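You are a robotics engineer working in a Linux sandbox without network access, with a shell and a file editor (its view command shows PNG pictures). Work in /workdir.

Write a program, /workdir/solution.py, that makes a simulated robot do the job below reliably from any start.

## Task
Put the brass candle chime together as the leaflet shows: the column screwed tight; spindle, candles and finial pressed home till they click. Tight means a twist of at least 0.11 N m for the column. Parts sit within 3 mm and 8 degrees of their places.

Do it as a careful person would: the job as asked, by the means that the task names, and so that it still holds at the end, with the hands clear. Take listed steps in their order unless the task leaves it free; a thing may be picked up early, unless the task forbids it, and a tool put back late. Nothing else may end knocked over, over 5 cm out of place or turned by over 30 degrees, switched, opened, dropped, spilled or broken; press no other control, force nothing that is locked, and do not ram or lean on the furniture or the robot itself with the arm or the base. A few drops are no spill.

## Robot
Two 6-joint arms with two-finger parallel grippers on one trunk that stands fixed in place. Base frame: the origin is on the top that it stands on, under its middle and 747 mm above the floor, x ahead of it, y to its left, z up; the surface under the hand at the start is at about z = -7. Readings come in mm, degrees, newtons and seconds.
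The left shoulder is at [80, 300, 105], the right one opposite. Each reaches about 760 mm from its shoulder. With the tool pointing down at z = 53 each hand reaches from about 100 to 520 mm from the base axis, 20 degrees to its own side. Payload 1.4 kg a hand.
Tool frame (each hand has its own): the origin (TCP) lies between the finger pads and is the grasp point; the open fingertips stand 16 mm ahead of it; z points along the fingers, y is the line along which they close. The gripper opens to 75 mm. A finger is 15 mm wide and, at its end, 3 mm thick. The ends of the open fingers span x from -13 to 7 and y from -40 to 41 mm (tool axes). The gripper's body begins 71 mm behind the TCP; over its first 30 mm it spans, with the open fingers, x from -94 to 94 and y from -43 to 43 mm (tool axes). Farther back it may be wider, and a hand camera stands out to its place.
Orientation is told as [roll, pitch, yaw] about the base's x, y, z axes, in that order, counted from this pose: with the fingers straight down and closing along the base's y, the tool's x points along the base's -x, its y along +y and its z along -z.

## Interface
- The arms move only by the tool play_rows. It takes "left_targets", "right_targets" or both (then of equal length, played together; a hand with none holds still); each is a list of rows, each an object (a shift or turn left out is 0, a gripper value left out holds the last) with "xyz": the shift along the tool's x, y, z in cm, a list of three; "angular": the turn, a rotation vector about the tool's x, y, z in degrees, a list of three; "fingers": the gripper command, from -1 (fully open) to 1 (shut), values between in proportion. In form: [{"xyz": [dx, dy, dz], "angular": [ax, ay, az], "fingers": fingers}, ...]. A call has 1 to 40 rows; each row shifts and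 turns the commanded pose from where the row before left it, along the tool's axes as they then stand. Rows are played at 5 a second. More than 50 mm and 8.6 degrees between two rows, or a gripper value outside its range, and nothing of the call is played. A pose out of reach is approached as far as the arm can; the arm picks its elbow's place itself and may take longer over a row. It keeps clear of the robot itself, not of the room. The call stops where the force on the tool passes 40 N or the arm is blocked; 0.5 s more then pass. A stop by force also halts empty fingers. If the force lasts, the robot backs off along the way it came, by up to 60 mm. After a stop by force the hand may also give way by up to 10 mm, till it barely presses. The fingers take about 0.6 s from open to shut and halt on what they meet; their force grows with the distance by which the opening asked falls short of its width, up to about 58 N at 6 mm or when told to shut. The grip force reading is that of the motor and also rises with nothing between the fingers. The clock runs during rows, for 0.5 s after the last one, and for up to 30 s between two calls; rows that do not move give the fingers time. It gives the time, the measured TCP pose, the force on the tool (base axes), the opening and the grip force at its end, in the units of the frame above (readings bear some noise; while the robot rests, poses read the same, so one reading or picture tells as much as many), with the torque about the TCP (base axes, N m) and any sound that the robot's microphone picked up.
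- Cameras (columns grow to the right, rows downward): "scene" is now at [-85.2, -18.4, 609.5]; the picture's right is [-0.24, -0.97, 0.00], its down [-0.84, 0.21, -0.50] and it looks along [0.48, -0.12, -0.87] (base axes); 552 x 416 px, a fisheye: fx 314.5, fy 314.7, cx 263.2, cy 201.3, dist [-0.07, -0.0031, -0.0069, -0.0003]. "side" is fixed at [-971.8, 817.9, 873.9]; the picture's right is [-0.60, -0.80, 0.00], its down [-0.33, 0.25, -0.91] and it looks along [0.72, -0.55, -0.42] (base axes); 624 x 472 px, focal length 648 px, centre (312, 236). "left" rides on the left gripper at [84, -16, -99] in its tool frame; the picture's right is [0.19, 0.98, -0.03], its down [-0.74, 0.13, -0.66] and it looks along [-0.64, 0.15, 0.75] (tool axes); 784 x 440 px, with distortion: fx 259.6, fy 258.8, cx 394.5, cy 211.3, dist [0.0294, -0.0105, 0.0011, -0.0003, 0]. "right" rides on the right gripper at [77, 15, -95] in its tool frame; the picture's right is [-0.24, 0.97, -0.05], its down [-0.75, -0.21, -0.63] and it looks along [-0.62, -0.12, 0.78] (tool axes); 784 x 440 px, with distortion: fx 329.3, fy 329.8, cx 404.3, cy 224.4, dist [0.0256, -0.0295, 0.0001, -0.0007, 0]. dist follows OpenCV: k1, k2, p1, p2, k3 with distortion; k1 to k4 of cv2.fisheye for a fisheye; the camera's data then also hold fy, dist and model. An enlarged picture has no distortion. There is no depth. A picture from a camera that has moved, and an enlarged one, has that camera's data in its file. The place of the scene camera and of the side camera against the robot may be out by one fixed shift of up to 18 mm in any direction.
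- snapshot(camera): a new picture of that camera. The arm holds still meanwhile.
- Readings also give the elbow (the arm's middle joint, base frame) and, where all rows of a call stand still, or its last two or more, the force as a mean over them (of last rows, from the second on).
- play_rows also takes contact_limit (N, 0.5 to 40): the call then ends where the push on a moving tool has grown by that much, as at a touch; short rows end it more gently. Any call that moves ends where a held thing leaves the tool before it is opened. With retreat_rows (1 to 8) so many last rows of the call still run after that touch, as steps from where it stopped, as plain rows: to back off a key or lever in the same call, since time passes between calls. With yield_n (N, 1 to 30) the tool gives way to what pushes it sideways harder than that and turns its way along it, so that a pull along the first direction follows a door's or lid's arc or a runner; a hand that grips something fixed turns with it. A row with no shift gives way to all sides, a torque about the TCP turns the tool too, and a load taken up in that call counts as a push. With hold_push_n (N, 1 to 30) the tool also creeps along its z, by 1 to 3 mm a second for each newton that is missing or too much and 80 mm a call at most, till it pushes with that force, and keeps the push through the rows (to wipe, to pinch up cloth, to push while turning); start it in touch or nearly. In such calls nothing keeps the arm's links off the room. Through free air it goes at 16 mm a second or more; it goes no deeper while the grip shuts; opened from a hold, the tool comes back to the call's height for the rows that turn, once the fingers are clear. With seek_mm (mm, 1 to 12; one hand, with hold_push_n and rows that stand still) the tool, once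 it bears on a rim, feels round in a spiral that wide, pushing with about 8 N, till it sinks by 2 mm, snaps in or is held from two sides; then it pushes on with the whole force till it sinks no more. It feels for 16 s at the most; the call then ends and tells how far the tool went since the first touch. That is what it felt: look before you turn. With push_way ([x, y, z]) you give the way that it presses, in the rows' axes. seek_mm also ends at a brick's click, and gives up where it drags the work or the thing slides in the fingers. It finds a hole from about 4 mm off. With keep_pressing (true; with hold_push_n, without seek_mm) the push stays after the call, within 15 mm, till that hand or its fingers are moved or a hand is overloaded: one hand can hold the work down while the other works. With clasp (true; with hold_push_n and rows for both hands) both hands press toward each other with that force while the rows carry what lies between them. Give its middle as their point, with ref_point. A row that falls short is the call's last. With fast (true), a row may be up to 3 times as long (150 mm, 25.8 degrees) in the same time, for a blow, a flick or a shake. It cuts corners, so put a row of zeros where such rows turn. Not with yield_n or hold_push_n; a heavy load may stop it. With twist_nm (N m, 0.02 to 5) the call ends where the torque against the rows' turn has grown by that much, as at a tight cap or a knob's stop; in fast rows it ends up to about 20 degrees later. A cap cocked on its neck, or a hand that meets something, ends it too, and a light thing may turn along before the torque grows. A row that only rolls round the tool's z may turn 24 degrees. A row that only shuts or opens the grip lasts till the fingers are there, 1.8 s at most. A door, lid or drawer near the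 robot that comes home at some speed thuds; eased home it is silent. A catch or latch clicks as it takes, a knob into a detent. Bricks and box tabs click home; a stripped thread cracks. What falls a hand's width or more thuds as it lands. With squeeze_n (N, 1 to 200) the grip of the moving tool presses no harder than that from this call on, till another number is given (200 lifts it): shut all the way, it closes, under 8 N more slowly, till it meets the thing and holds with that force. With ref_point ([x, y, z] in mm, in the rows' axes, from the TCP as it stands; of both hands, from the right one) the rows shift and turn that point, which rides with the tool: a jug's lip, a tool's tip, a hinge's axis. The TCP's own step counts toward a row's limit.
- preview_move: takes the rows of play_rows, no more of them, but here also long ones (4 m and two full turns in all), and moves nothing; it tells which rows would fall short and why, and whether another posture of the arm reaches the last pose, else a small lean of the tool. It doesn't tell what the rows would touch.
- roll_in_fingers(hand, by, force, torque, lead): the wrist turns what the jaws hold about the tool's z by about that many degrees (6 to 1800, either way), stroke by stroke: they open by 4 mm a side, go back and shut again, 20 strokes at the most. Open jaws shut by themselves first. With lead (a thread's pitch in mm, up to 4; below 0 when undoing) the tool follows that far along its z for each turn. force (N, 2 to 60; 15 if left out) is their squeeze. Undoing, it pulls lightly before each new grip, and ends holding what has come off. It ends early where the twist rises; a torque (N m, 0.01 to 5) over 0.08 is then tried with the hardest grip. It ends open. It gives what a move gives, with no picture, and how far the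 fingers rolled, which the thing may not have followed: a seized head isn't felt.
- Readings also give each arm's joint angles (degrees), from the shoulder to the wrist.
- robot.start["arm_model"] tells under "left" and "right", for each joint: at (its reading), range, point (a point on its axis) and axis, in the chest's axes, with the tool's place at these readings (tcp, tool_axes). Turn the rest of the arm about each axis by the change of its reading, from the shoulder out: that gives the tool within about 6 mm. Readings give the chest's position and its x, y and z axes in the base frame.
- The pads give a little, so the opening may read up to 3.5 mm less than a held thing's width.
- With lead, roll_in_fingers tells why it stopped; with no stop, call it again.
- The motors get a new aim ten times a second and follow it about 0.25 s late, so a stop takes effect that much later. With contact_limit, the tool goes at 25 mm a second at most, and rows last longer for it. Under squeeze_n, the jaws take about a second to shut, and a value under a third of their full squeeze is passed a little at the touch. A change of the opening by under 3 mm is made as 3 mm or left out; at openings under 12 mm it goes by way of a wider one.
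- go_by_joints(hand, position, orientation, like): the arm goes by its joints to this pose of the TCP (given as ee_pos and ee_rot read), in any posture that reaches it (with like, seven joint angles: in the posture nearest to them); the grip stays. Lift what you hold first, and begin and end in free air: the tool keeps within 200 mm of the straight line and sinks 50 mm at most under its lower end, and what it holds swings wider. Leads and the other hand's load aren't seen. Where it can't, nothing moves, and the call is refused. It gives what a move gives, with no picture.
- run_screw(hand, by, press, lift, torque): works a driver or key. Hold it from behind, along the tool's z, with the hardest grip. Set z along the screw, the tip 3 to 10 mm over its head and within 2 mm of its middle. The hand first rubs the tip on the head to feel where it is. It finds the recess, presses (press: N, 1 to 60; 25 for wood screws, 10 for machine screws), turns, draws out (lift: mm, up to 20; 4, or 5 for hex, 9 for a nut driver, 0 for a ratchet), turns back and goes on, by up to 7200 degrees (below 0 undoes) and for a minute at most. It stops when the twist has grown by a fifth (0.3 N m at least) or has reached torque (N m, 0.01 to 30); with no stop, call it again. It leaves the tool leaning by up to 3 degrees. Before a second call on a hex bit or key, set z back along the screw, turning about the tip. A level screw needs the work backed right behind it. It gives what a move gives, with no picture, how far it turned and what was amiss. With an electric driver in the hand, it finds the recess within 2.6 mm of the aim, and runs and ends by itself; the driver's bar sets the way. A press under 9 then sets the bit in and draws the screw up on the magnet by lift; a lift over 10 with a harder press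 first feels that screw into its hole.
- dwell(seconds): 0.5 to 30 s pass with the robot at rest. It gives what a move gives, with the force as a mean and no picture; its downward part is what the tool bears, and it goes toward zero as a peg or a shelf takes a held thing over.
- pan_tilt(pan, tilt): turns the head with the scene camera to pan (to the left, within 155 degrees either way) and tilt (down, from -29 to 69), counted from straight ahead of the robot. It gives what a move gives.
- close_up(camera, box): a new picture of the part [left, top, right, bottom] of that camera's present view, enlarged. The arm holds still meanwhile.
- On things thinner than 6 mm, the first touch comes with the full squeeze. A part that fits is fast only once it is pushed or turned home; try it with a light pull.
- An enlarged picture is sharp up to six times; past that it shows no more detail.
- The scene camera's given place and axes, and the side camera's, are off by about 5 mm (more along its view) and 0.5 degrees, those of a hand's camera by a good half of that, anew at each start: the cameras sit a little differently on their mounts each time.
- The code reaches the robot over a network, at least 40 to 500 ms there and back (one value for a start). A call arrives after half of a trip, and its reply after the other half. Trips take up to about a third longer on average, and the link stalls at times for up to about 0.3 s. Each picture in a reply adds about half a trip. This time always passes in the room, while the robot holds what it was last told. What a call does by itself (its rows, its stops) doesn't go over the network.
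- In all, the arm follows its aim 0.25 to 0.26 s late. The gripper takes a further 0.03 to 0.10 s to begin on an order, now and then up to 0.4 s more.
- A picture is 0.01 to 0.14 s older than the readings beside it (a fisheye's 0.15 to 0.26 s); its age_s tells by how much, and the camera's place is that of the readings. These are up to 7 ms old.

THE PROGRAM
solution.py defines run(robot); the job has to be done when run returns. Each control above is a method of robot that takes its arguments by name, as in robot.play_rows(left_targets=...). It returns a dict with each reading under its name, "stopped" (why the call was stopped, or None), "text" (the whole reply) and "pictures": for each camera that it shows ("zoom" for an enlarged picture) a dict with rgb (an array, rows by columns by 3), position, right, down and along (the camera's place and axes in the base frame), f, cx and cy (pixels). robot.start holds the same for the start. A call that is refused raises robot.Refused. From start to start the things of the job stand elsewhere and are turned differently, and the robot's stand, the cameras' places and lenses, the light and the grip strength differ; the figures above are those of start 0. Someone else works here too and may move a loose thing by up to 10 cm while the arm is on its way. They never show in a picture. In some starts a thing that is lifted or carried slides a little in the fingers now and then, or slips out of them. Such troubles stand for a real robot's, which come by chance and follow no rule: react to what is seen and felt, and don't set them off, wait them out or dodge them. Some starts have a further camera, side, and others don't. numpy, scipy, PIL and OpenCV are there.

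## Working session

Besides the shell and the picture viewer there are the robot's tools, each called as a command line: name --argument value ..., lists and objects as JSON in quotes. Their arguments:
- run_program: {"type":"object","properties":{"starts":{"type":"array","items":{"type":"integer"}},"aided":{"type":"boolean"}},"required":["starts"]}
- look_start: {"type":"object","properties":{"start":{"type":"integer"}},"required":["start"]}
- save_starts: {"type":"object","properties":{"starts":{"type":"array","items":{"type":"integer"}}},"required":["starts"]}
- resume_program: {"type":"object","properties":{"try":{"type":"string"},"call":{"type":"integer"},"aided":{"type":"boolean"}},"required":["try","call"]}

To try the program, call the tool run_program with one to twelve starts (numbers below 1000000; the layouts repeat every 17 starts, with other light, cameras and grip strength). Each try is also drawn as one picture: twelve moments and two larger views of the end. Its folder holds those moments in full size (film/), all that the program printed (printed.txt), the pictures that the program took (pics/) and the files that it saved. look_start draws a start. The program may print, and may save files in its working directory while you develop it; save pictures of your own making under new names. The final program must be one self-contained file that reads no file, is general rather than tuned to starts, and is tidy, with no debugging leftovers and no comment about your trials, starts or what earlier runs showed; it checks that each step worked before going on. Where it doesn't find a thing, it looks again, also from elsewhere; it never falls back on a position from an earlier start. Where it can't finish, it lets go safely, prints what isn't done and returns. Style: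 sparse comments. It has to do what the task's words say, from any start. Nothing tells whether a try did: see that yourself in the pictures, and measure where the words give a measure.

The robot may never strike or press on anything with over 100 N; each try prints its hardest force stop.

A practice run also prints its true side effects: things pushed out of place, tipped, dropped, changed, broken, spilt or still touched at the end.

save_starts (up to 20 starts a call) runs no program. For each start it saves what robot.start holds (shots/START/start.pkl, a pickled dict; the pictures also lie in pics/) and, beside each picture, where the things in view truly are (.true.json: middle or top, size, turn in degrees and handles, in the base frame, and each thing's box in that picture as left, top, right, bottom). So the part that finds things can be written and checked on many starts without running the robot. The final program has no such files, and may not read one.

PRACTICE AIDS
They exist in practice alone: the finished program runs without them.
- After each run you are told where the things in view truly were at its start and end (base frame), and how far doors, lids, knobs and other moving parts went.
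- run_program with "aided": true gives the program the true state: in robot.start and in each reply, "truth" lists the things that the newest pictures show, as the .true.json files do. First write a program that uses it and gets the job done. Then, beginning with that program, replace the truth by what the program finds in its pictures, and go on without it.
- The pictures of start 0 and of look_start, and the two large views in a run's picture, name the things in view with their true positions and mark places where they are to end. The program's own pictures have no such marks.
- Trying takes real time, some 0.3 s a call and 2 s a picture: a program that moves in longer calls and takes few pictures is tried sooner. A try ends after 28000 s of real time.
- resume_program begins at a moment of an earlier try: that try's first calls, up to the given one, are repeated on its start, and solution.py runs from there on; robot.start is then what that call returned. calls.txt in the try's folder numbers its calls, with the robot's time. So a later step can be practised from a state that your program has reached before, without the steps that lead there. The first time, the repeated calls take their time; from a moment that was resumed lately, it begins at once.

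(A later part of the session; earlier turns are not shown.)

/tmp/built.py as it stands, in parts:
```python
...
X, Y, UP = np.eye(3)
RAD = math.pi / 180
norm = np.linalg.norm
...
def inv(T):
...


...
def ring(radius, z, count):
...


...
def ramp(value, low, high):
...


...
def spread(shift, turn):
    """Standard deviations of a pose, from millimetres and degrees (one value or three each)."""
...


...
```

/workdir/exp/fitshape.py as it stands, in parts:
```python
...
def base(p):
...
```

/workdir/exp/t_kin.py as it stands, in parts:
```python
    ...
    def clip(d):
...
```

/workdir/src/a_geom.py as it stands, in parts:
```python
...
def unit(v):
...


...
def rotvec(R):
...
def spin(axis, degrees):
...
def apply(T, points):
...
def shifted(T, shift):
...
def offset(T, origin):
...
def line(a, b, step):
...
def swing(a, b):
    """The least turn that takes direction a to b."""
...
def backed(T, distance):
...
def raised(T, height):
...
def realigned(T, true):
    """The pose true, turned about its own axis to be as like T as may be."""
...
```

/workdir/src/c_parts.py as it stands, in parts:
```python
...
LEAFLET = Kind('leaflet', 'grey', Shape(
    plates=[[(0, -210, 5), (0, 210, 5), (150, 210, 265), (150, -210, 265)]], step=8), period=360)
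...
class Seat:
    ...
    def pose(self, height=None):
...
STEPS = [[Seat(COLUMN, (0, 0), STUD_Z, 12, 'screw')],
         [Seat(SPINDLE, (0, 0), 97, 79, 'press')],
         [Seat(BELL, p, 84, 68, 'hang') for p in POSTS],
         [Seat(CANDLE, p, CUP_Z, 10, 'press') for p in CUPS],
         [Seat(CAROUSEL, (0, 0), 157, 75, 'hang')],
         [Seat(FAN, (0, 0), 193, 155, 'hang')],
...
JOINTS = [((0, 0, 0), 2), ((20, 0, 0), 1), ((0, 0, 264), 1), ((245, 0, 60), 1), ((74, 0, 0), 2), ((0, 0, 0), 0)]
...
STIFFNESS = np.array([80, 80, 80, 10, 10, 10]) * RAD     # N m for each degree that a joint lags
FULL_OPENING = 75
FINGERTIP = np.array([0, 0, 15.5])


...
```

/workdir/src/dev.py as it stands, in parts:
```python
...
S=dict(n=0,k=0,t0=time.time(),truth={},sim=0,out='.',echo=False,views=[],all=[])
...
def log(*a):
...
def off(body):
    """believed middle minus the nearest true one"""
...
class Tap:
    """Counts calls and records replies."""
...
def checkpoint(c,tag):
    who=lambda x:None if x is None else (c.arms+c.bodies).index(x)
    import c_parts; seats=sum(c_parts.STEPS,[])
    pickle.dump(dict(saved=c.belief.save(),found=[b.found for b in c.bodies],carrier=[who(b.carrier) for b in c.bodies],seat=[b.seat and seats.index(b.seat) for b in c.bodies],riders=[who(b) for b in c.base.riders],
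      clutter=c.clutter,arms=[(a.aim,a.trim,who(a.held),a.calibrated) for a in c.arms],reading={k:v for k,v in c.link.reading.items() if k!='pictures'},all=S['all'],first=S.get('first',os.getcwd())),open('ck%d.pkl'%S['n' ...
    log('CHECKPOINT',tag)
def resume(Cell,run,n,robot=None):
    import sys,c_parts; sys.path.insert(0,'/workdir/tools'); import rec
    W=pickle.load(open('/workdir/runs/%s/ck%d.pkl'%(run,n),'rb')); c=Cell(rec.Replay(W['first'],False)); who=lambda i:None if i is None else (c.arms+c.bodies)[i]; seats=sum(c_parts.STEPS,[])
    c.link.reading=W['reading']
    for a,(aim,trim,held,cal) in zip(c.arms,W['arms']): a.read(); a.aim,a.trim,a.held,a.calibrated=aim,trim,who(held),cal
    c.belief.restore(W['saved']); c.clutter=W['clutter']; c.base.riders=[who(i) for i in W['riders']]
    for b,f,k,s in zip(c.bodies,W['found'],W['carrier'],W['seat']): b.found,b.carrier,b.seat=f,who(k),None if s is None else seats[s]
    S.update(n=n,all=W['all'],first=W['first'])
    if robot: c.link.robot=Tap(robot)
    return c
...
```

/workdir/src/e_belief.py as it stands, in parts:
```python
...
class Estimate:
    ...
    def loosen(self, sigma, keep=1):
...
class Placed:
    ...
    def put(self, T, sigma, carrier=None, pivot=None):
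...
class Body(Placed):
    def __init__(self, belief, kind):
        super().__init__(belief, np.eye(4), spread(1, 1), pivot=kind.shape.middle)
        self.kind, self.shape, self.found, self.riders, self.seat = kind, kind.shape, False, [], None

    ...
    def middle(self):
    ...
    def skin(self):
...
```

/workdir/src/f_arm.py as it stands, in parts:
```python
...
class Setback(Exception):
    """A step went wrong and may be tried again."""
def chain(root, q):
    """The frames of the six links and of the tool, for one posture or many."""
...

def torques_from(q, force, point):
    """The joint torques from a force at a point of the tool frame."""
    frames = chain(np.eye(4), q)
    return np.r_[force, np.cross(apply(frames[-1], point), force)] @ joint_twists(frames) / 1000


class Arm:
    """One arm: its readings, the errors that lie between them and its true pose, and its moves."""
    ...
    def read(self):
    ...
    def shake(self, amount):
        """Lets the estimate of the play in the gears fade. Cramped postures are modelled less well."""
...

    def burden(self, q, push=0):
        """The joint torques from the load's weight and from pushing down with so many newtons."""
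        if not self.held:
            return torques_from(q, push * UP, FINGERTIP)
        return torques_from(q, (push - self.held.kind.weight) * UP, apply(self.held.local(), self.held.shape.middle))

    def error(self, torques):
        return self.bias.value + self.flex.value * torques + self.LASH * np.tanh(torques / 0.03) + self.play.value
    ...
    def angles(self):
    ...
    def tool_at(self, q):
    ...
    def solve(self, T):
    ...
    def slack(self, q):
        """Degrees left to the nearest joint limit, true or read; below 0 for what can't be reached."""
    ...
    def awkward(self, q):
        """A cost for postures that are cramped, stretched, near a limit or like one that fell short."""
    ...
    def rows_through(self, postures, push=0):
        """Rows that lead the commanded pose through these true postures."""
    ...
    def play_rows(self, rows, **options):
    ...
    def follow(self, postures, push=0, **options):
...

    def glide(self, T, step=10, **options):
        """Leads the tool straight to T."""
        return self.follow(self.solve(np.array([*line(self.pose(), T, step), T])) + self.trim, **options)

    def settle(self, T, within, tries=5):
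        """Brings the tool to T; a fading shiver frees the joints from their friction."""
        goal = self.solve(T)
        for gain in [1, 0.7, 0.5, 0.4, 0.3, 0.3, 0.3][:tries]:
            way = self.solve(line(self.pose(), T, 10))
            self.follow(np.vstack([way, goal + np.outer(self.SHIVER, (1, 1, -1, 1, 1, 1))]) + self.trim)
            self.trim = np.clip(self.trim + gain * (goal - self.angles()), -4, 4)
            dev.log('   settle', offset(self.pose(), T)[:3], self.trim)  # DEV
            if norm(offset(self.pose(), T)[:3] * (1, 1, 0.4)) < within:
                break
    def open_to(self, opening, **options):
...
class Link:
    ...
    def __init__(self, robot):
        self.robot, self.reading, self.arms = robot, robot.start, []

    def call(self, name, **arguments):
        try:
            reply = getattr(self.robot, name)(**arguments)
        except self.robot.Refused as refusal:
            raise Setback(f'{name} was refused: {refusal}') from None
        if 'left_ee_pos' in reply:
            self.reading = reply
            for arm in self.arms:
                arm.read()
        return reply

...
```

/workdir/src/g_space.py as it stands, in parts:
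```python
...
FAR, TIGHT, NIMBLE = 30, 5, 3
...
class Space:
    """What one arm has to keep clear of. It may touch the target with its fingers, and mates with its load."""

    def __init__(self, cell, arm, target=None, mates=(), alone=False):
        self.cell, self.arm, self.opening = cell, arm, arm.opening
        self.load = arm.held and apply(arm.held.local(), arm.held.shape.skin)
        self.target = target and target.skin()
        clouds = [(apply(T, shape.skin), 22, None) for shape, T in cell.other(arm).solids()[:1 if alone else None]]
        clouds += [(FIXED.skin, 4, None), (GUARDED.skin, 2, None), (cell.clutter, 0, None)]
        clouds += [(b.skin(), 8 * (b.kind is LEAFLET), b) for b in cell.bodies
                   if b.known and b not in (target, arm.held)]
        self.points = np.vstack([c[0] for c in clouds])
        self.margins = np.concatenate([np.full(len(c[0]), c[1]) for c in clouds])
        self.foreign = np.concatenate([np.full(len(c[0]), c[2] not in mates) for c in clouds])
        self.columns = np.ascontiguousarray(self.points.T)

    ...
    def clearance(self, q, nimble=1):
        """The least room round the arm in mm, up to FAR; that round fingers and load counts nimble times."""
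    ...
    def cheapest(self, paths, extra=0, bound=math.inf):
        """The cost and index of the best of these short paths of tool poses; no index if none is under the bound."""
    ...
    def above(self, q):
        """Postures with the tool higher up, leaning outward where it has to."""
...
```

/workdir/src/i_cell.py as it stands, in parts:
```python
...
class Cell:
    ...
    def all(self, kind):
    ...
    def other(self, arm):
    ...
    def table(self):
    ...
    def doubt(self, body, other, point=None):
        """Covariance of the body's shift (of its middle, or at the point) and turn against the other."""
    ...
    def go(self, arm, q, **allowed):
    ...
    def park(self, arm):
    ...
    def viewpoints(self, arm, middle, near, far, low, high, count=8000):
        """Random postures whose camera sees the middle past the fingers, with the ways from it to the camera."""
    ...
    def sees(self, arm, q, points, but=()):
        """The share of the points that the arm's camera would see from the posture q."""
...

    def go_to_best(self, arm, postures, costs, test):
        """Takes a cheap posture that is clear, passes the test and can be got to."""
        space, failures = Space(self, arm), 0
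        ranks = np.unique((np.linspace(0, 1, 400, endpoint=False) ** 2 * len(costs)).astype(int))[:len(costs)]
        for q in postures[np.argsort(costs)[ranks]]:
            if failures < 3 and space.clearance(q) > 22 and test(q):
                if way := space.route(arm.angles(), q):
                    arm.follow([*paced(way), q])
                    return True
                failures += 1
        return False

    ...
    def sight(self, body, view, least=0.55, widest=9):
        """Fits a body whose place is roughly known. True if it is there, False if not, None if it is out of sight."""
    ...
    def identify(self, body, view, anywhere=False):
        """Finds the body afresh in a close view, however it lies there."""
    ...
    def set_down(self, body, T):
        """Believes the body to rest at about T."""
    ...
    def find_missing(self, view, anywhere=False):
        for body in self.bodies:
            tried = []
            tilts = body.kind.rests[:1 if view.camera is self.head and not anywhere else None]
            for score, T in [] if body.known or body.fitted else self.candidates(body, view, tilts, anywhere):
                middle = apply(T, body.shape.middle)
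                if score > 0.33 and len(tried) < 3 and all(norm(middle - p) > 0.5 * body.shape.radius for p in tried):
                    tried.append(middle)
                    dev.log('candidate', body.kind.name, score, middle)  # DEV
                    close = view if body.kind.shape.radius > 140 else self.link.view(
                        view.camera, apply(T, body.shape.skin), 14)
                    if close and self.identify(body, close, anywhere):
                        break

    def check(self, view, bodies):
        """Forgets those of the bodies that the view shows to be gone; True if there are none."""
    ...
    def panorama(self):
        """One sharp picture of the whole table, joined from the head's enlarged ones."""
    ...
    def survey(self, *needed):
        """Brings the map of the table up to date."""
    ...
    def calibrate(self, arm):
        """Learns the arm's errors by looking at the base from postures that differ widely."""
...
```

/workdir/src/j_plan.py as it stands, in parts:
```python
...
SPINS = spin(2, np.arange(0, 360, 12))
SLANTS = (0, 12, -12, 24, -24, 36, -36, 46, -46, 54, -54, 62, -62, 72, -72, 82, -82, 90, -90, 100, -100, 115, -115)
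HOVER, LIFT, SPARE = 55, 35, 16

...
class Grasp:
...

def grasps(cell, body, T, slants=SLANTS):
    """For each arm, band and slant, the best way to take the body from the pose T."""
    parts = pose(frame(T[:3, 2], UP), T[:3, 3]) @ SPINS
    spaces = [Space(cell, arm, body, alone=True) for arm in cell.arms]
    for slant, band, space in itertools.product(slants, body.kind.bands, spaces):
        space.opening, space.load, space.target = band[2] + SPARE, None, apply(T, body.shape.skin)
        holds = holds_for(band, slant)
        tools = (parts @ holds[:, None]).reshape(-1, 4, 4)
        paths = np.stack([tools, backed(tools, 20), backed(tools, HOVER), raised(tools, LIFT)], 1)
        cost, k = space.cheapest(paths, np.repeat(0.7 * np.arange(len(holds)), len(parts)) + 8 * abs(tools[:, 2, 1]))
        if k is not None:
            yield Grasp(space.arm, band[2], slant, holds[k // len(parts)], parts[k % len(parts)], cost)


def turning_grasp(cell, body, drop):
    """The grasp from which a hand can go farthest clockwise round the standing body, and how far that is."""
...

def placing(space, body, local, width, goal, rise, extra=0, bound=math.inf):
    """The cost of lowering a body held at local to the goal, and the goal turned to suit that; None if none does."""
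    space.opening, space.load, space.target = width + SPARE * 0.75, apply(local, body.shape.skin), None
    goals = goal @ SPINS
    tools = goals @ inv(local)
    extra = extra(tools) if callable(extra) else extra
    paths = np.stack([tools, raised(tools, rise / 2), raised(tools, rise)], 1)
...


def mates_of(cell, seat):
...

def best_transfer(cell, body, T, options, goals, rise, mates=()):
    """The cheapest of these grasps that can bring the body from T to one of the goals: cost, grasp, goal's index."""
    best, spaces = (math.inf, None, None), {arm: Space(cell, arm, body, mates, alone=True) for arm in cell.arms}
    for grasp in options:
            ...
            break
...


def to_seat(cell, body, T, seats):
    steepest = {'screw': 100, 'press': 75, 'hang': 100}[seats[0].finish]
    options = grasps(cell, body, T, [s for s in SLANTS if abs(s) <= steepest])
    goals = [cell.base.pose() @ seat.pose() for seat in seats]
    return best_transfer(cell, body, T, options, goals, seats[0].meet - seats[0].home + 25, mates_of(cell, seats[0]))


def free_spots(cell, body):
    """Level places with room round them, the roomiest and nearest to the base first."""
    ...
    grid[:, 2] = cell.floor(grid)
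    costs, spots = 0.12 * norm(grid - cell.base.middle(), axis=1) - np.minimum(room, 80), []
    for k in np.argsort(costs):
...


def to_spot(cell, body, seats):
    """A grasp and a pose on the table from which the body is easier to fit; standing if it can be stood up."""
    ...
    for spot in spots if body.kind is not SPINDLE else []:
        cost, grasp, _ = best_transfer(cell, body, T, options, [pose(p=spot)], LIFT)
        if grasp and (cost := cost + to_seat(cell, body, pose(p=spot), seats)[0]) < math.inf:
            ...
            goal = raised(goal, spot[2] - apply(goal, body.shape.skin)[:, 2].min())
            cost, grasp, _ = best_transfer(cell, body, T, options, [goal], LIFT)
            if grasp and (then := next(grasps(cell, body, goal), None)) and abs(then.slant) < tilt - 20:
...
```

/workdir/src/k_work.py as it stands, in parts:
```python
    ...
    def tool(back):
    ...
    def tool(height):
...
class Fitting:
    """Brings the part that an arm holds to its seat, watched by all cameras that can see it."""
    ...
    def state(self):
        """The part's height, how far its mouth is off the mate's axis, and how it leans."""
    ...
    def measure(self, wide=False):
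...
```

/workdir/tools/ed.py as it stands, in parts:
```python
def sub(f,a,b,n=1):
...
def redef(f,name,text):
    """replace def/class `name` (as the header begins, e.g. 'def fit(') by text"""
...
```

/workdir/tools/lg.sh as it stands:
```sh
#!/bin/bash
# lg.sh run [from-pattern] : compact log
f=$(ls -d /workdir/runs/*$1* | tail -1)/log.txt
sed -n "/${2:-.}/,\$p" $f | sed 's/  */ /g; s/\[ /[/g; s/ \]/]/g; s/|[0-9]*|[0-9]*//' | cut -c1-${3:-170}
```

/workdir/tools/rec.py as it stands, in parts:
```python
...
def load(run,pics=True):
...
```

```bash
cd /workdir && tools/lg.sh 029 . 300 | sed 's/\.00//g' | grep -v "sight.*0\.[789].(.* 0 "
```

```text
185 right 46 14
189 sight #3 r/parto:0.83(151) [2.6 0.1 -1.] [0.8 0.7 0.8] 0.25 0.50
189 sight #5 r/spin:0.62(180) [0.1 0. 0.1] [0.8 0.8 0.8] 0 0.87
191 settle [-0.19 -0.24 -1.9] [-0.13 -0.33 -0.1 0.17 0.35 -0.13]
194 grasp miss [-2.02 -0.03 2.42]
196 grasp miss [-0.24 -0.19 0.91]
197 closed 12.40 14 [-0.3 -1.4 0.5]
199 in hand [-0.16 -0.29 -0.25 0.13 0.39 -0.39] 12.40
199 CHECKPOINT picked
204 sight #14 s/base:0.69(30) [0.3 -0.2 -0.8] [0.7 0.7 0.7] 0 0.12
207 sight #18 l/spin:0.61(57) [-0.3 -0.5 -0.3] [0.8 1.1 0.8] 0 0.30
207 measured [None True True True True None None None True True True True] [121.59 [-4.05 0.75] 0.32] [0.16 0.27 0.11]
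208 settle [-1.18 0.15 -1.49] [-0.11 0.25 -0.7 0.51 0.01 -0.04]
209 settle [0.4 0.06 -0.36] [-0.1 0.29 -0.83 0.71 0.04 -0.11]
212 measured [True True True None None None True True True] [103.33 [0.2 -0.11] 0.29] [0.11 0.13 0.08]
212 CHECKPOINT lined
213 92 [96.34 [-0.21 -0.32] 0.29] [-0.3 0.7 -0.4] [[ndle [366 -6 149] 27 0 92]]
214 85 [88.63 [0.14 -0.39] 0.29] [0.9 0.1 -0.5] [[ndle [366 -6 142] 27 0 85]]
215 79 [82.03 [0.07 0.12] 0.28] [0.1 -0.7 -0.2] [[ndle [365 -6 135] 27 0 78]]
216 74 [80.01 [1.28 -0.95] 0.61] [-1.8 -1.8 2.] [[ndle [365 -6 133] 27 0 76]]
219 measured [True True True None None None True True True] [80.34 [0.29 -0.4] 0.51] [0.1 0.1 0.08]
219 CHECKPOINT in
```

```bash
cd /workdir && cat > solution.py <<'EOF'
import sys,pickle,re; sys.path.insert(0,'/workdir/src')
from k_work import *
def tr(*names): return [(t['name'][-4:],t['centre'],t['yaw'],t['tilt'],t['foot_top_z'][0]) for t in dev.S['all'] if t['name'].endswith(names)]
def run(robot):
    c=dev.resume(Cell,'029_start30',219,robot); arm=c.arms[1]; seats=STEPS[1]
    f=Fitting(c,arm,seats[0]); f.turn=arm.held.pose(); q=arm.solve(f.tool(79.5))+arm.trim; f0=0
    for F in (3,6,9,12,15,18,21,24,27,30,0):
        arm.follow(np.array([q]*8),np.r_[np.linspace(f0,F,6),F,F]); f0=F; dev.log(F,f.state(),arm.force,arm.moment,offset(arm.aim,arm.reported)/spread(1,1),tr('spindle'))
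    f.measure(); dev.checkpoint(c,'in')
EOF
```

```text
(no output)
```

resume_program --try "029_start30" --call 219 --aided true

```text
start 30: the program ran to its end; ended at 504 s after 13 calls; force stops 0; side effects: chimes spindle is still touched; picture: runs/030_start30/film.png
truly, at the start (base frame, mm): chime base middle [365.0, -6.0, 46.0], turned -30.0 degrees; boat carousel middle [238.0, -296.0, 44.0], turned 51.0 degrees; fan wheel middle [359.0, -323.0, 16.0], turned -30.0 degrees; bell middle [191.0, 245.0, 11.0], turned 80.0 degrees; bell middle [463.0, 133.0, 19.0], turned -131.0 degrees; column middle [143.0, -151.0, 8.0], turned 6.0 degrees; spindle middle [413.0, -196.0, 61.0], turned -92.0 degrees; finial middle [326.0, -420.0, 6.0], turned -103.0 degrees; chime candle middle [339.0, 277.0, 46.0], turned -128.0 degrees; chime candle middle [417.0, 256.0, 46.0], turned 29.0 degrees; chime candle middle [322.0, 168.0, 46.0], turned -174.0 degrees; chime candle middle [388.0, 147.0, 46.0], turned 23.0 degrees; brass parts board middle [335.0, -273.0, 8.0], turned -92.0 degrees; candle board middle [402.0, 190.0, 8.0], turned -108.0 degrees; yellow napkin middle [459.0, 615.0, 11.0], its own corners [[353.0, 680.0, 0.0], [373.0, 588.0, -4.0], [497.0, 510.0, -1.0], [500.0, 666.0, 0.0]], 33% lying open; leaflet middle [617.0, -22.0, 128.0], turned -97.0 degrees
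truly, at the end (base frame, mm): chime base middle [366.0, -6.0, 46.0], turned -30.0 degrees; boat carousel middle [238.0, -296.0, 44.0], turned 51.0 degrees; fan wheel middle [359.0, -323.0, 16.0], turned -30.0 degrees; bell middle [191.0, 245.0, 11.0], turned 80.0 degrees; bell middle [463.0, 133.0, 19.0], turned -131.0 degrees; column middle [366.0, -6.0, 50.0], turned 35.0 degrees; spindle middle [366.0, -7.0, 132.0], turned 28.0 degrees; finial middle [327.0, -420.0, 6.0], turned -101.0 degrees; chime candle middle [339.0, 277.0, 46.0], turned -128.0 degrees; chime candle middle [417.0, 256.0, 46.0], turned 29.0 degrees; chime candle middle [322.0, 168.0, 46.0], turned -174.0 degrees; chime candle middle [388.0, 147.0, 46.0], turned 23.0 degrees; candle board middle [402.0, 190.0, 8.0], turned -108.0 degrees; leaflet middle [617.0, -22.0, 128.0], turned -97.0 degrees; brass parts board middle [335.0, -273.0, 8.0], turned -92.0 degrees
```

```bash
cd /workdir && tools/lg.sh 030 . 300 | sed 's/\.00//g' | grep -v "sight.*0\.[789].(.* 0 "
```

```text
220 3 [80.25 [-0.86 0.45] 0.17] [0.4 0.3 2.6] [-0.01 0. 0.01] [-0.69 -4.88 -9.93 -2.26 1.11 -0.09] [[ndle [366 -7 133] 27 0 76]]
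221 6 [79.36 [-0.85 0.88] 0.49] [0.4 0.3 7.2] [0.03 0.02 -0.02] [-1.96 -11.21 -20.57 -4.64 2.16 -0.1] [[ndle [366 -7 133] 27 0 76]]
222 9 [78.68 [-1.7 1.09] 0.71] [-0.2 0. 7.6] [0.07 -0.02 -0.01] [-4.87 -17.26 -30.9 -6.82 2.95 -0.17] [[ndle [366 -6 133] 27 0 76]]
223 12 [78.14 [-2.75 1.86] 0.82] [-0.2 0.5 12.4] [0.08 -0.01 0.] [-7.85 -22.86 -40.93 -9.24 3.89 -0.38] [[ndle [366 -7 133] 28 0 76]]
224 15 [77.54 [-2.85 2.52] 1.01] [-0.2 0.5 15.5] [0.1 -0.03 0.02] [-10.32 -29.28 -50.45 -11.56 4.87 -0.13] [[ndle [366 -7 133] 27 0 76]]
225 >> play_rows None [heard: snap]
225 18 [75.88 [-2.3 3.18] 1.12] [-0.2 0.9 16.9] [0.09 -0.06 0.02] [-13.14 -36.53 -58.47 -14.02 5.73 -0.09] [[ndle [366 -7 132] 28 0 75]]
226 21 [75.12 [-2.31 3.57] 1.35] [-1. 1.1 19.9] [0.22 -0.08 -0.05] [-17.29 -44.26 -67.7 -16.42 6.68 0.12] [[ndle [366 -6 132] 28 0 75]]
227 24 [71.25 [-1.35 5.03] 1.91] [-1. 0.2 23.2] [0.23 -0.11 0.02] [-20.12 -51.57 -75.7 -18.76 7.38 0.51] [[ndle [366 -6 132] 28 0 75]]
228 27 [68.72 [-1.73 5.79] 2.45] [-1.5 1. 24.2] [0.23 -0.17 0.02] [-23.99 -58.69 -81.55 -20.88 7.84 0.81] [[ndle [366 -6 132] 28 0 75]]
229 30 [67.33 [-1.69 6.1] 2.44] [-0.3 0.3 28.5] [0.28 -0.11 0.04] [-27.52 -66.34 -87.93 -23.31 8.89 1.11] [[ndle [366 -6 132] 28 0 75]]
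230 0 [78.57 [0.16 -0.04] 0.07] [0.6 1.5 0.3] [-0.01 0.04 0.] [1.33 0.17 3.36 0.15 -0.06 -0.23] [[ndle [366 -7 132] 28 0 75]]
232 measured [True True True None None None] [78.81 [-0.14 0.18] 0.45] [0.14 0.38 0.14]
232 CHECKPOINT in
```

```bash
cd /workdir && cat > exp/t_lag.py <<'EOF'
import sys,glob; sys.path[:0]=['/workdir/src','/workdir/tools']
from k_work import *
import rec
dev.S['out']='/tmp'
def scan(run,src,n):
    c=dev.resume(Cell,src,n); out=[]
    for n,name,k,r in rec.load('runs/'+run,False)[1:]:
        if name!='play_rows': continue
        a=c.arms['right_targets' in k]; Q=[a.solve(a.aim)]; q0=a.q
        for row in k[a.side+'_targets']:
            a.aim=a.aim@pose(rot(np.array(row.get('angular',(0,0,0)))*RAD),10*np.array(row.get('xyz',(0,0,0)))); Q.append(a.solve(a.aim))
        c.link.reading=r; a.read(); Q=np.array(Q); d=np.diff(Q,axis=0)
        if r['stopped']: a.aim=a.reported; continue
        if len(Q)>3 and abs(d).max()<3 and (d[1:]*d[:-1]<-1e-4).sum()<8: print(run[:3],n,'move',(a.q-q0).round(1),'lag',(Q[-1]-a.q).round(2))
scan('021_start30','013_start30',60); scan('022_start30','021_start30',75); scan('027_start30','024_start30',134); scan('029_start30','027_start30',183)
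EOF
python3 exp/t_lag.py; python3 - <<'EOF'
import sys; sys.path.insert(0,'/workdir/tools'); import rec
r=rec.load('/workdir/runs/030_start30',False)[6][3]; print([k for k in r if not k.startswith(('left','right'))],r.get('heard'))
EOF
```

```text
021 65 move [ 0.2  0.6  1.2 -1.9 -0.   0.1] lag [-0.02  0.41 -0.02 -0.09  0.18  0.31]
021 69 move [ 0.6  1.8  1.6 -4.  -0.   0.6] lag [ 0.21  0.31  0.23 -0.41 -0.11  0.31]
021 74 move [ 0.1 -0.1 -4.9  7.5 -0.1  0.2] lag [ 0.12 -1.19 -0.65 -0.5   0.04  0.11]
021 82 move [ 0.   1.6  0.1 -1.8  0.  -0.1] lag [-0.06 -0.17  0.18 -0.06  1.64  0.59]
021 83 move [-0.1  0.5  0.1 -0.2 -0.  -0.2] lag [ 0.03 -0.12  0.22 -0.49  1.68  0.72]
021 84 move [-0.1  0.5  0.  -0.3 -0.  -0.1] lag [ 0.1  -0.28  0.28 -0.58  1.71  0.83]
022 82 move [ 0.   1.1  0.5 -2.2 -0.   0.3] lag [-0.2   0.07 -0.21  0.99  1.46 -0.26]
022 83 move [-0.2  0.6  0.2 -0.6 -0.  -0.1] lag [-0.05  0.02 -0.25  0.95  1.48 -0.15]
022 86 move [ 0.1 -8.4 -3.6 12.3  1.5  0.6] lag [ 0.02 -0.2  -0.46  0.33  0.14 -0.4 ]
022 96 move [-0.1  1.   4.  -5.3  0.  -0.1] lag [-0.09  0.27  0.27 -0.24  0.08  0.08]
022 103 move [ 0.2 -0.4 -5.4  7.1 -0.   0.2] lag [-0.13 -0.8  -0.78  0.62  0.03 -0.09]
027 137 move [-0.  -0.2 -8.9  8.  -0.  -0. ] lag [ 0.05 -0.09 -0.3   0.36 -0.41  0.22]
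027 143 move [ 0.3 -0.   3.4 -2.7 -0.  -0.1] lag [-0.03  0.27 -1.    0.39  0.05 -0.01]
027 146 move [ 0.5 -0.5  5.1 -5.4  0.1  0.4] lag [ 0.06 -0.22  0.11 -0.2   0.14  0.42]
029 185 move [ 1.1 -2.7 -7.3  9.9 -0.   1. ] lag [ 0.    0.22 -1.39  1.08 -0.01  0.29]
029 193 move [-1.9  4.2 -0.2 -4.9  1.4 -1.5] lag [-0.3   0.31 -0.45 -0.25  0.43 -0.23]
029 198 move [-0.4 -3.5 -5.2  8.6  0.3 -0. ] lag [ 0.05 -0.16 -0.6   0.2  -0.01 -0.17]
029 213 move [-0.  -0.1  1.7 -1.7 -0.1  0.1] lag [ 0.    0.46 -0.33  0.21 -0.07 -0.31]
029 214 move [ 0.1  0.   1.7 -1.7  0.  -0.1] lag [-0.04  0.46 -0.48  0.31 -0.08 -0.23]
029 215 move [-0.  -0.   1.5 -1.4  0.  -0. ] lag [ 0.01  0.5  -0.68  0.38 -0.11 -0.19]
029 216 move [ 0.2 -0.3  0.9 -1.1  0.1  0.1] lag [-0.17  0.84 -0.57  0.38 -0.19 -0.27]
['stopped', 'text', 'time_s', 'chest position', 'chest axes', 'head pan, tilt', 'heard', 'truth', 'pictures'] snap
```

```bash
cd /workdir
python3 - <<'EOF'
import sys; sys.path.insert(0,'tools')
from ed import *
redef('f_arm.py','def torques_from(','''
def torques_from(q, lift, point):
    """The joint torques from an upward force at a point of the tool frame."""
    frames = chain(np.eye(4), q)
    point = frames[-1][..., :3, :] @ (*point, 1)
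    levers = [np.cross(T[..., :3, axis], point - T[..., :3, 3])[..., 2] for T, (_, axis) in zip(frames, JOINTS)]
    return lift * np.stack(levers, -1) / 1000
''')
redef('f_arm.py','def burden(','''
    def burden(self, q, push=0):
        """The joint torques from the load's weight, less the force with which it is pushed down."""
        if not self.held:
            return np.zeros(6)
        return torques_from(q, push - self.held.kind.weight, apply(self.held.local(), self.held.shape.middle))
''')
sub('c_parts.py',"FINGERTIP = np.array([0, 0, 15.5])\n","")
redef('f_arm.py','def glide(','''
    def glide(self, T, step=10, **options):
        """Leads the tool straight to T."""
        return self.follow(self.solve(np.array([*line(self.pose(), T, step), T])) + self.trim, **options)

    def ease(self, T, within):
        """Glides to T, and on by as much as friction holds the tool back."""
        for _ in range(3):
            self.glide(T, 6)
            if norm(offset(self.pose(), T)[:3]) < within:
                break
            self.trim = np.clip(self.trim + 0.8 * (self.solve(T) - self.angles()), -3, 3)
''')
sub('f_arm.py',"self.robot, self.reading, self.arms = robot, robot.start, []","self.robot, self.reading, self.arms, self.clicks = robot, robot.start, [], 0")
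sub('f_arm.py',"""        if 'left_ee_pos' in reply:
""","""        self.clicks += any(sound in str(reply.get('heard')) for sound in ('snap', 'click'))
        if 'left_ee_pos' in reply:
""")
sub('e_belief.py',"self.kind, self.shape, self.found, self.riders, self.seat = kind, kind.shape, False, [], None",
"self.kind, self.shape, self.found = kind, kind.shape, False\n        self.riders, self.seat, self.secure = [], None, False")
sub('g_space.py',"mates=(), alone=False):","mates=(), alone=False, beside=()):")
sub('g_space.py',"""        clouds = [(apply(T, shape.skin), 22, None) for shape, T in cell.other(arm).solids()[:1 if alone else None]]
""","""        other = cell.other(arm)
        solids = sum((other.solids(chain(other.mount, q)) for q in beside), other.solids()[:1 if alone else None])
        clouds = [(apply(T, shape.skin), 22, None) for shape, T in solids]
""")
sub('i_cell.py',"def go_to_best(self, arm, postures, costs, test):","def go_to_best(self, arm, postures, costs, test, **allowed):")
sub('i_cell.py',"space, failures = Space(self, arm), 0","space, failures = Space(self, arm, **allowed), 0")
sub('i_cell.py',"tilts = body.kind.rests[:1 if view.camera is self.head and not anywhere else None]","tilts = body.kind.rests[:None if view.camera.carrier or anywhere or body.middle().any() else 1]")
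sub('j_plan.py',"HOVER, LIFT, SPARE = 55, 35, 16","HOVER, LIFT, SPARE, HARDEST = 55, 35, 16, 32")
redef('j_plan.py','def placing(','''
def placing(space, body, local, width, goal, seat=None, bound=math.inf):
    """The cost of lowering a body held at local to the goal, and the goal turned to suit that; None if none does."""
    space.opening, space.load, space.target = width + SPARE * 0.75, apply(local, body.shape.skin), None
    goals, rise = goal @ SPINS, seat.meet - seat.home + 20 if seat else LIFT
    tools = goals @ inv(local)
    extra = 8 * abs(tools[:, 2, 1])
    if seat and seat.finish == 'press':
        q = space.arm.solve(tools)
        give = torques_from(q, HARDEST, local[:3, 3]) / STIFFNESS
        extra += 12 * ramp(space.arm.slack(q - give), 2, -6) + np.nan_to_num(norm(give, axis=1)) / 15
    cost, k = space.cheapest(np.stack([tools, raised(tools, rise / 2), raised(tools, rise)], 1), extra, bound)
    return cost, None if k is None else goals[k]
''')
sub('j_plan.py',"def best_transfer(cell, body, T, options, goals, rise, mates=()):","def best_transfer(cell, body, T, options, goals, seat=None):")
sub('j_plan.py',"    best, spaces = (math.inf","    mates = mates_of(cell, seat) if seat else ()\n    best, spaces = (math.inf")
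sub('j_plan.py',"goal, rise,\n                                 bound=","goal, seat,\n                                 ")
sub('j_plan.py',"[pose(p=spot)], LIFT)","[pose(p=spot)])")
sub('j_plan.py',"[goal], LIFT)","[goal])")
redef('j_plan.py','def to_seat(','''
def to_seat(cell, body, T, seats):
    goals = [cell.base.pose() @ seat.pose() for seat in seats]
    return best_transfer(cell, body, T, grasps(cell, body, T), goals, seats[0])
''')
sub('j_plan.py',"def grasps(cell, body, T, slants=SLANTS):","def grasps(cell, body, T):")
sub('j_plan.py',"itertools.product(slants,","itertools.product(SLANTS,")
sub('j_plan.py',"0.12 * norm(grid - cell.base.middle(), axis=1) -","0.12 * abs(norm(grid - cell.base.middle(), axis=1) - 200) -")
EOF
cat > src/k_work.py <<'EOF'
from j_plan import *  # DEV


# ---------------------------------------------------------------- taking things up and putting them down

def gripping(arm):
    return any(width - 6 < arm.opening < width + 4 for *_, width in arm.held.kind.bands)


def look_at_load(cell, arm):
    """Sees how the part sits in the hand; it may have slid or swung between the pads."""
    body = arm.held
    for slide in (2, 7):
        body.estimate.loosen(spread((slide, 0.1, slide), (0.3, 2.5 * slide, 0.3)))
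        if gripping(arm) and cell.sight(body, cell.look(arm.camera, body), 0.65 if slide == 2 else 0.5):
            return
    raise Setback(f'the {body.kind.name} was not seen in the {arm.side} hand')


def look_around(cell, arm, middle):
    """Makes sure that nothing near the middle has been moved."""
    near = [b for b in cell.bodies if b.kind is not LEAFLET and norm(b.middle() - middle) < 130 + b.shape.radius]
    if not cell.check(cell.link.view(arm.camera, middle + ring(130, 0, 24), 30), near):
        raise Setback('something has been moved')


def reach_for(cell, body, grasp):
    """Brings the open fingers round the body."""
    arm = grasp.arm

    def tool(back):
        return backed(realigned(grasp.part, body.pose()) @ grasp.hold, back)

    def look():
        if not cell.sight(body, cell.look(arm.camera, body), widest=3) and not body.fitted:
            body.found = False
            if view := cell.link.view(arm.camera, body.skin(), 30):
                cell.identify(body, view)
            raise Setback(f'the {body.kind.name} is not where it was')

    cell.park(cell.other(arm))
    arm.open_to(grasp.width + SPARE)
    cell.go(arm, arm.solve(tool(HOVER)))
    look()
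    look_around(cell, arm, body.middle())
    space = Space(cell, arm, body)
    if min(space.clearance(arm.solve(tool(back)), NIMBLE) for back in (0, 15, 30, 45)) < TIGHT / 2:
        raise Setback(f'there is too little room round the {body.kind.name}')
    arm.settle(tool(24), 2, 2)
    look()
    for within in (1.6, 1.6, 3):
        arm.ease(tool(0), 1.3)
        look()
        dev.log('grasp miss', offset(tool(0), arm.pose())[:3] @ arm.pose()[:3, :3])  # DEV
        if norm(offset(tool(0), arm.pose())[:3]) < within:
            return
    raise Setback(f'the fingers did not get round the {body.kind.name}')


def take_hold(cell, body, grasp):
    arm = grasp.arm
    reach_for(cell, body, grasp)
    arm.open_to(0)
    dev.log('closed', arm.opening, grasp.width, arm.force)  # DEV
    local = inv(arm.pose()) @ body.pose()
    local = pose(swing(local[:3, 2], local[:3, 2] * (1, 0, 1)) @ local[:3, :3], local[:3, 3] * (1, 0, 1))
    if body.fitted:
        cell.base.riders.remove(body)
    body.put(arm.pose() @ local, spread((1.2, 0.5, 1.2), (1, 3, 2)), arm)
    arm.held = body
    if not gripping(arm):
        raise Setback(f'the fingers missed the {body.kind.name}')


def pick(cell, body, grasp):
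    take_hold(cell, body, grasp)
    local = body.local()  # DEV
    grasp.arm.glide(raised(grasp.arm.pose(), LIFT), 6)
    look_at_load(cell, grasp.arm)
    dev.log('in hand', offset(body.local(), local) / spread(1, 1), grasp.arm.opening)  # DEV


def withdraw(cell, arm, body):
    """Draws the open hand off the body, backward or upward as there is room."""
    T, space = arm.pose(), Space(cell, arm, body)
    ways = [unit(share * UP - (1 - share) * T[:3, 2]) for share in (0, 0.3, 0.5, 0.7, 1)]
    paths = np.array([[shifted(T, way * far * share) for share in (0.3, 0.6, 1)] for far in (HOVER, 25) for way in ways])
    best = space.cheapest(paths, 0.3 * np.arange(len(paths)))[1]
    arm.glide(backed(T, 25) if best is None else paths[best, -1], 7)


def let_go(cell, arm):
    """Lets the part's weight down, opens the hand and draws it away."""
    body, arm.held = arm.held, None
    arm.follow([arm.angles()] * 2)
    before = arm.pose()  # DEV
    arm.open_to(arm.opening + 0.85 * SPARE)
    dev.log('opened', offset(arm.pose(), before)[:3], arm.force)  # DEV
    withdraw(cell, arm, body)


def put_down(cell, arm, goal):
    body = arm.held
    goal = placing(Space(cell, arm), body, body.local(), arm.opening, goal)[1]
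    if goal is None:
        raise Setback(f'the {body.kind.name} cannot be put down there')

    def tool(height):
        return raised(goal, height) @ inv(body.local())

    cell.go(arm, arm.solve(tool(LIFT)))
    look_at_load(cell, arm)
    look_around(cell, arm, goal[:3, 3])
    arm.settle(tool(12), 1.5, 2)
    for height in range(-3, -16, -4):
        before = body.middle()[2]
        arm.glide(tool(height), 4)
        dev.log('down', height, offset(body.pose(), goal) / spread(1, 1), arm.force)  # DEV
        if before - body.middle()[2] < 2:
            break
    cell.set_down(body, body.pose())
    let_go(cell, arm)
    body.found = bool(cell.sight(body, cell.link.view(arm.camera, body.skin(), 30)))
    dev.log('stands', body.found, dev.off(body))  # DEV
EOF
cat > src/l_fit.py <<'EOF'
from k_work import *  # DEV


# ---------------------------------------------------------------- fitting a part

class Fitting:
    """Brings the part that an arm holds to its seat, watched by all cameras that can see it."""

    def __init__(self, cell, arm, seat):
        self.cell, self.arm, self.body, self.seat = cell, arm, arm.held, seat
        self.mates = mates_of(cell, seat)
        self.guide = self.mates[:3][-1]
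        self.cameras, self.turn, self.clicks = [arm.camera, cell.head], self.body.pose(), cell.link.clicks

    def frame(self):
        """The base's frame, as the guiding part stands on it."""
        return self.guide.pose() @ inv(self.guide.seat.pose()) if self.guide.fitted else self.guide.pose()

    def tool(self, height):
        return realigned(self.turn, self.frame() @ self.seat.pose(height)) @ inv(self.body.local())

    def tip(self):
        """Where part and mate meet."""
        return apply(self.frame(), (*self.seat.place, self.seat.meet + self.body.kind.mouth))

    def place(self):
        """How far the part's mouth is off the mate's axis, and the part's height."""
        mouth = self.body.kind.mouth
        return apply(inv(self.frame() @ self.seat.pose(mouth)), self.body.point(mouth))

    def post_watcher(self):
        """Sets the other hand's camera across the first one's line of sight."""
        cell, arm, tip = self.cell, self.arm, self.tip()
        watcher, home = cell.other(arm), arm.solve(self.tool(self.seat.home))
        postures, ways = cell.viewpoints(watcher, tip, 170, 420, 8, 55, 20000)
        along = unit((arm.camera.pose()[:3, 3] - tip)[:2])
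        costs = (4 * (unit(ways[:, :2]) @ along) ** 2 + 2 * unit(ways)[:, 2] + norm(ways, axis=1) / 120
                 + watcher.awkward(postures))
        marks = np.vstack([tip + ring(7, z, 6) for z in (-12, -3, 8, 20)])
        beside = [home, home - arm.burden(home, HARDEST * (self.seat.finish == 'press')) / STIFFNESS]
        if any(cell.go_to_best(watcher, postures, costs, beside=beside,
                               test=lambda q: cell.sees(watcher, q, marks, [self.guide, self.body]) > share)
               for share in (0.85, 0.5)):
            self.cameras.append(watcher.camera)

    def measure(self):
        cell, body = self.cell, self.body
        body.estimate.loosen(spread((0.3, 0.05, 0.3), (0.1, 0.6, 0.1)))
        for arm in cell.arms:
            arm.shake(0.03)
        for camera in list(self.cameras):
            points = np.vstack([body.skin(), self.tip() + ring(22, -22, 60), self.tip() - 50 * UP])
            view = cell.link.view(camera, points, 8)
            seen = [cell.sight(b, view, widest=3) for b in (*self.mates, body)]
            if camera is cell.head and seen[-1] is None:
                self.cameras.remove(camera)
            dev.log(' seen', camera.name, seen, self.place())  # DEV
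        dev.log('measured', self.place(), np.sqrt(cell.doubt(body, self.guide, self.tip()).diagonal()[:3]), dev.rel(body))  # DEV

    def approach(self):
        cell, arm, seat, body = self.cell, self.arm, self.seat, self.body
        space = Space(cell, arm, mates=self.mates, alone=True)
        self.turn = placing(space, body, body.local(), arm.opening, self.frame() @ seat.pose(), seat)[1]
        if self.turn is None:
            raise Setback(f'the {body.kind.name} cannot be fitted as it is held')
        cell.park(cell.other(arm))
        space = Space(cell, arm)
        stops = [q for q in space.above(arm.solve(self.tool(seat.meet + 20))) if space.clearance(q) > 14]
        if stops:
            cell.go(arm, min(stops, key=lambda q: abs((arm.tool_at(q) @ body.local())[2, 3] - cell.table() - 130)))
        look_around(cell, arm, cell.base.point(0))
        look_at_load(cell, arm)
        cell.go(arm, arm.solve(self.tool(seat.meet + 20)))
        self.post_watcher()
        for camera in self.cameras:
            if camera.carrier and not cell.check(cell.look(camera, cell.base), [cell.base]):
                raise Setback('the base is not where it was')
        self.measure()

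    def insert(self):
        """Lines the part up just over its mate and lowers it, till it no longer lands on the rim."""
        arm, seat = self.arm, self.seat
        for _ in range(5):
            for _ in range(3):
                arm.settle(self.tool(seat.meet + 7), 0.6)
                self.measure()
                if norm(self.place()[:2]) < 0.7:
                    break
            arm.glide(self.tool(seat.meet - 10), 3)
            dev.log('lowered', self.place(), arm.force, dev.rel(self.body))  # DEV
            if self.place()[2] < seat.meet - 3.5:
                return
            arm.glide(self.tool(seat.meet + 10), 4)
        raise Setback(f'the {self.body.kind.name} does not go in')

    def push(self, forces):
        """Bears down with one force after another till the part clicks, and eases off."""
        q, last = self.arm.solve(self.tool(max(self.place()[2] - 1, self.seat.home))) + self.arm.trim, 0
        for force in forces:
            if self.cell.link.clicks == self.clicks:
                self.arm.follow([q] * 8, np.r_[np.linspace(last, force, 7)[1:], force, force])
                dev.log('pushed', force, self.place(), self.arm.force, dev.rel(self.body))  # DEV
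                last = force
        self.arm.follow([q] * 7, np.r_[np.linspace(last, 0, 7)[1:], 0])

    def finish(self):
        cell, arm, seat, body = self.cell, self.arm, self.seat, self.body
        try:
            arm.glide(self.tool(seat.home - 4), 4)
            self.push(range(8, HARDEST + 1, 4) if seat.finish == 'press' else [2])
            dev.log('seated', self.place(), dev.rel(body))  # DEV
        finally:
            if gripping(arm):
                T = realigned(body.pose(), self.frame() @ seat.pose(max(self.place()[2], seat.home)))
                body.put(T, spread((0.3, 0.3, 1.5), (0.5, 0.5, 5)), cell.base)
                body.seat = seat
                cell.base.riders.append(body)
                let_go(cell, arm)
        self.measure()
        clicked = cell.link.clicks > self.clicks
        body.secure = seat.finish == 'press' and clicked or seat.finish == 'hang' and self.place()[2] < seat.home + 2.5


def screw_tight(cell, body):
    """Turns the column clockwise, stroke by stroke, till it resists with more than the twist asked for."""
    def height():
        return apply(inv(cell.base.pose()), body.point(0))[2]

    def swing_round(start, end, lower, **options):
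        part = realigned(grasp.part, cell.base.pose() @ body.seat.pose(height() - lower))
        q = arm.solve(part @ spin(2, -np.linspace(start, end, int(abs(end - start) / 8) + 3)) @ grasp.hold)
        if np.isnan(q).any():
            raise Setback('the column is out of reach')
        return arm.play_rows(arm.rows_through(q), **options)

    grasp, sweep = turning_grasp(cell, body, height() - body.seat.home + 3)
    if not grasp:
        raise Setback('no hand can turn the column')
    arm = grasp.arm
    reach_for(cell, body, grasp)
    for stroke in range(int(8 * 360 / sweep)):
        arm.open_to(0)
        if abs(arm.opening - grasp.width) > 5:
            break
        if swing_round(0, sweep, 3, twist_nm=0.14)['stopped']:
            T = inv(body.pose()) @ arm.pose()
            arm.follow(arm.solve(body.pose() @ spin(2, (-1, -2, -3, -3.5, -3.5)) @ T))
            body.secure = arm.moment[2] > 0.2
            dev.log('tightened', arm.moment, dev.rel(body))  # DEV
            arm.follow([arm.angles()] * 2)
        dev.log('stroke', stroke, arm.moment, height(), dev.rel(body))  # DEV
        arm.open_to(grasp.width + SPARE)
        if not body.secure:
            swing_round(-rotvec(inv(realigned(grasp.part, body.pose()))[:3, :3] @ (arm.pose() @ inv(grasp.hold))[:3, :3]
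                                @ spin(2, sweep / 2)[:3, :3])[2] / RAD + sweep / 2, 0, 0)
        if body.secure or stroke % 3 == 2:
            body.estimate.loosen(spread((0, 0, 1.5), 0))
            view = cell.look(arm.camera, cell.base)
            if not cell.check(view, [cell.base]):
                break
            cell.sight(body, view)
        if body.secure:
            break
    arm.open_to(grasp.width + SPARE)
    withdraw(cell, arm, body)
    dev.log('screwed', body.secure, height(), dev.rel(body))  # DEV
    body.secure &= height() < body.seat.home + 2
    if not body.secure:
        raise Setback('the column is not tight yet')
    body.put(cell.base.pose() @ body.seat.pose(), spread(0.2, 0.2), cell.base)
EOF
cat > src/m_main.py <<'EOF'
from l_fit import *  # DEV


# ---------------------------------------------------------------- the job

def open_seats(cell):
    """The seats of the first step of the leaflet that is not done."""
    taken = [b.seat for b in cell.base.riders]
    return next(filter(None, ([seat for seat in seats if seat not in taken] for seats in STEPS)), [])


def fit_load(cell, arm, seat):
    fitting = Fitting(cell, arm, seat)
    fitting.approach()
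    fitting.insert()
    fitting.finish()


def refit(cell, body):
    """Takes hold of a part that sits short of home and pushes it again."""
    grasp = to_seat(cell, body, body.pose(), [body.seat])[1]
    if not grasp:
        raise Setback(f'the {body.kind.name} cannot be gripped where it sits')
    take_hold(cell, body, grasp)
    Fitting(cell, grasp.arm, body.seat).finish()


def relocate(cell, body, seats):
    _, grasp, goal = to_spot(cell, body, seats)
    if not grasp:
        raise Setback(f'the {body.kind.name} cannot be taken up as it lies')
    dev.log('RELOCATE', body.kind.name, grasp.arm.side, grasp.slant, goal[:3, 3], goal[:3, 2])  # DEV
    pick(cell, body, grasp)
    put_down(cell, grasp.arm, goal)


def use_load(cell, arm, seats):
    """Fits the part that is in the hand already, or puts it down if it is held unsuitably."""
    body = arm.held
    look_at_load(cell, arm)
    hold = Grasp(arm, arm.opening, 0, inv(body.local()), pose(), 0)
    if seats[0].kind is body.kind:
        k = best_transfer(cell, body, pose(), [hold], [cell.base.pose() @ s.pose() for s in seats], seats[0])[2]
        if k is not None:
            return fit_load(cell, arm, seats[k])
    goals = [pose(p=spot) for spot in free_spots(cell, body)]
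    k = best_transfer(cell, body, pose(), [hold], goals)[2]
    if k is None:
        raise Setback(f'there is no place for the {body.kind.name}')
    put_down(cell, arm, goals[k])


def advance(cell):
    """Does the next thing that the state of the job calls for."""
    if not all(arm.calibrated for arm in cell.arms):
        if not cell.base.known:
            cell.find_missing(cell.panorama())
        return cell.calibrate(next(arm for arm in cell.arms if not arm.calibrated))
    for body in cell.base.riders:
        if not body.secure:
            if not cell.base.known:
                cell.survey(cell.base)
            return (screw_tight if body.seat.finish == 'screw' else refit)(cell, body)
    seats = open_seats(cell)
    loose = [b for b in cell.all(seats[0].kind) if not b.fitted]
    cell.survey(cell.base, *loose)
    dev.checkpoint(cell, 'next ' + seats[0].kind.name)  # DEV
    for arm in cell.arms:
        if arm.held:
            return use_load(cell, arm, seats)
    plans = []
    for body in loose:
        plans.append((*to_seat(cell, body, body.pose(), seats), body))
        if plans[-1][0] < 4:
            break
    cost, grasp, k, body = min(plans, key=lambda plan: plan[0])
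    if not grasp:
        return relocate(cell, body, seats)
    dev.log('PLAN', body.kind.name, cost, grasp.arm.side, grasp.slant, grasp.width, seats[k].place, dev.off(body))  # DEV
    pick(cell, body, grasp)
    fit_load(cell, grasp.arm, seats[k])


def recover(cell):
    """Gets the hands clear after a setback and notes what has slipped out of them."""
    for arm in cell.arms:
        body = arm.held
        if body and not gripping(arm):
            body.put(body.pose(), spread(30, 30))
            arm.held, body.found = None, False
            arm.open_to(arm.opening + SPARE)
        if Space(cell, arm).clearance(arm.angles()) < 10:
            if arm.held:
                arm.glide(raised(arm.pose(), 20), 5)
            else:
                withdraw(cell, arm, None)


def undone(cell):
    done = [b.seat for b in cell.base.riders if b.secure]
    return [seat.kind.name for seats in STEPS for seat in seats if seat not in done]


def work(cell):
    setbacks = 0
    while undone(cell) and setbacks < 8:
        left = len(undone(cell))
        try:
            if setbacks:
                recover(cell)
            advance(cell)
        except Setback as setback:
            print('Setback:', setback)
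            dev.log('SETBACK', setback)  # DEV
            setbacks += 1
        setbacks *= len(undone(cell)) == left
    if undone(cell):
        print('Not fitted:', ', '.join(undone(cell)))


def run(robot):
    cell = Cell(robot)
    cell.rise()
    work(cell)
EOF
cat >> src/dev.py <<'EOF'
def rel(body):
    """true middle of the nearest thing of that kind against the base's axis and foot"""
    T=[t for t in S['all'] if t['name'].endswith(body.kind.name)]; B=[t for t in S['all'] if t['name']=='chime base']
    if not T or not B: return '?'
    t=min(T,key=lambda t:np.linalg.norm(body.middle()-t['centre'])); b=B[0]
    return 'true r%.0f h%.0f y%.0f t%d'%(np.linalg.norm(np.subtract(t['centre'],b['centre'])[:2]),t['foot_top_z'][0]-b['foot_top_z'][0],t['yaw'],t['tilt'])
EOF
cat > tools/dev_sol.sh <<'EOF'
#!/bin/bash
# dev_sol.sh [run call] : writes a dev solution.py (full run or resume)
if [ -z "$1" ]; then body="m_main.run(dev.Tap(robot))"; else body="m_main.work(dev.resume(m_main.Cell,'$1',$2,robot))"; fi
cat > /workdir/solution.py <<EOT
import sys; sys.path.insert(0,'/workdir/src')
import m_main,dev
def run(robot):
    $body
EOT
EOF
chmod +x tools/dev_sol.sh; tools/dev_sol.sh
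python3 - <<'EOF'
import sys; sys.path.insert(0,'/workdir/tools')
from ed import *
sub('dev.py',"found=[b.found for b in c.bodies],","found=[b.found for b in c.bodies],secure=[b.secure for b in c.bodies],")
sub('dev.py',"    S.update(n=n","    for b,s in zip(c.bodies,W.get('secure',())): b.secure=s\n    S.update(n=n")
EOF
python3 tools/build.py /tmp/s.py -u
```

```text
unused run
unused numpy
unused __len__
long 936 + 2 * ramp(abs(q[..., 4]), 55, 90) + sum(8 * ramp(norm(q - b
long 1231 BASE, LEAFLET, PARTS_BOARD, CANDLE_BOARD, FAN, CAROUSEL, COL
long 1710 paths = np.array([[shifted(T, way * far * share) for share i
2024 lines
```

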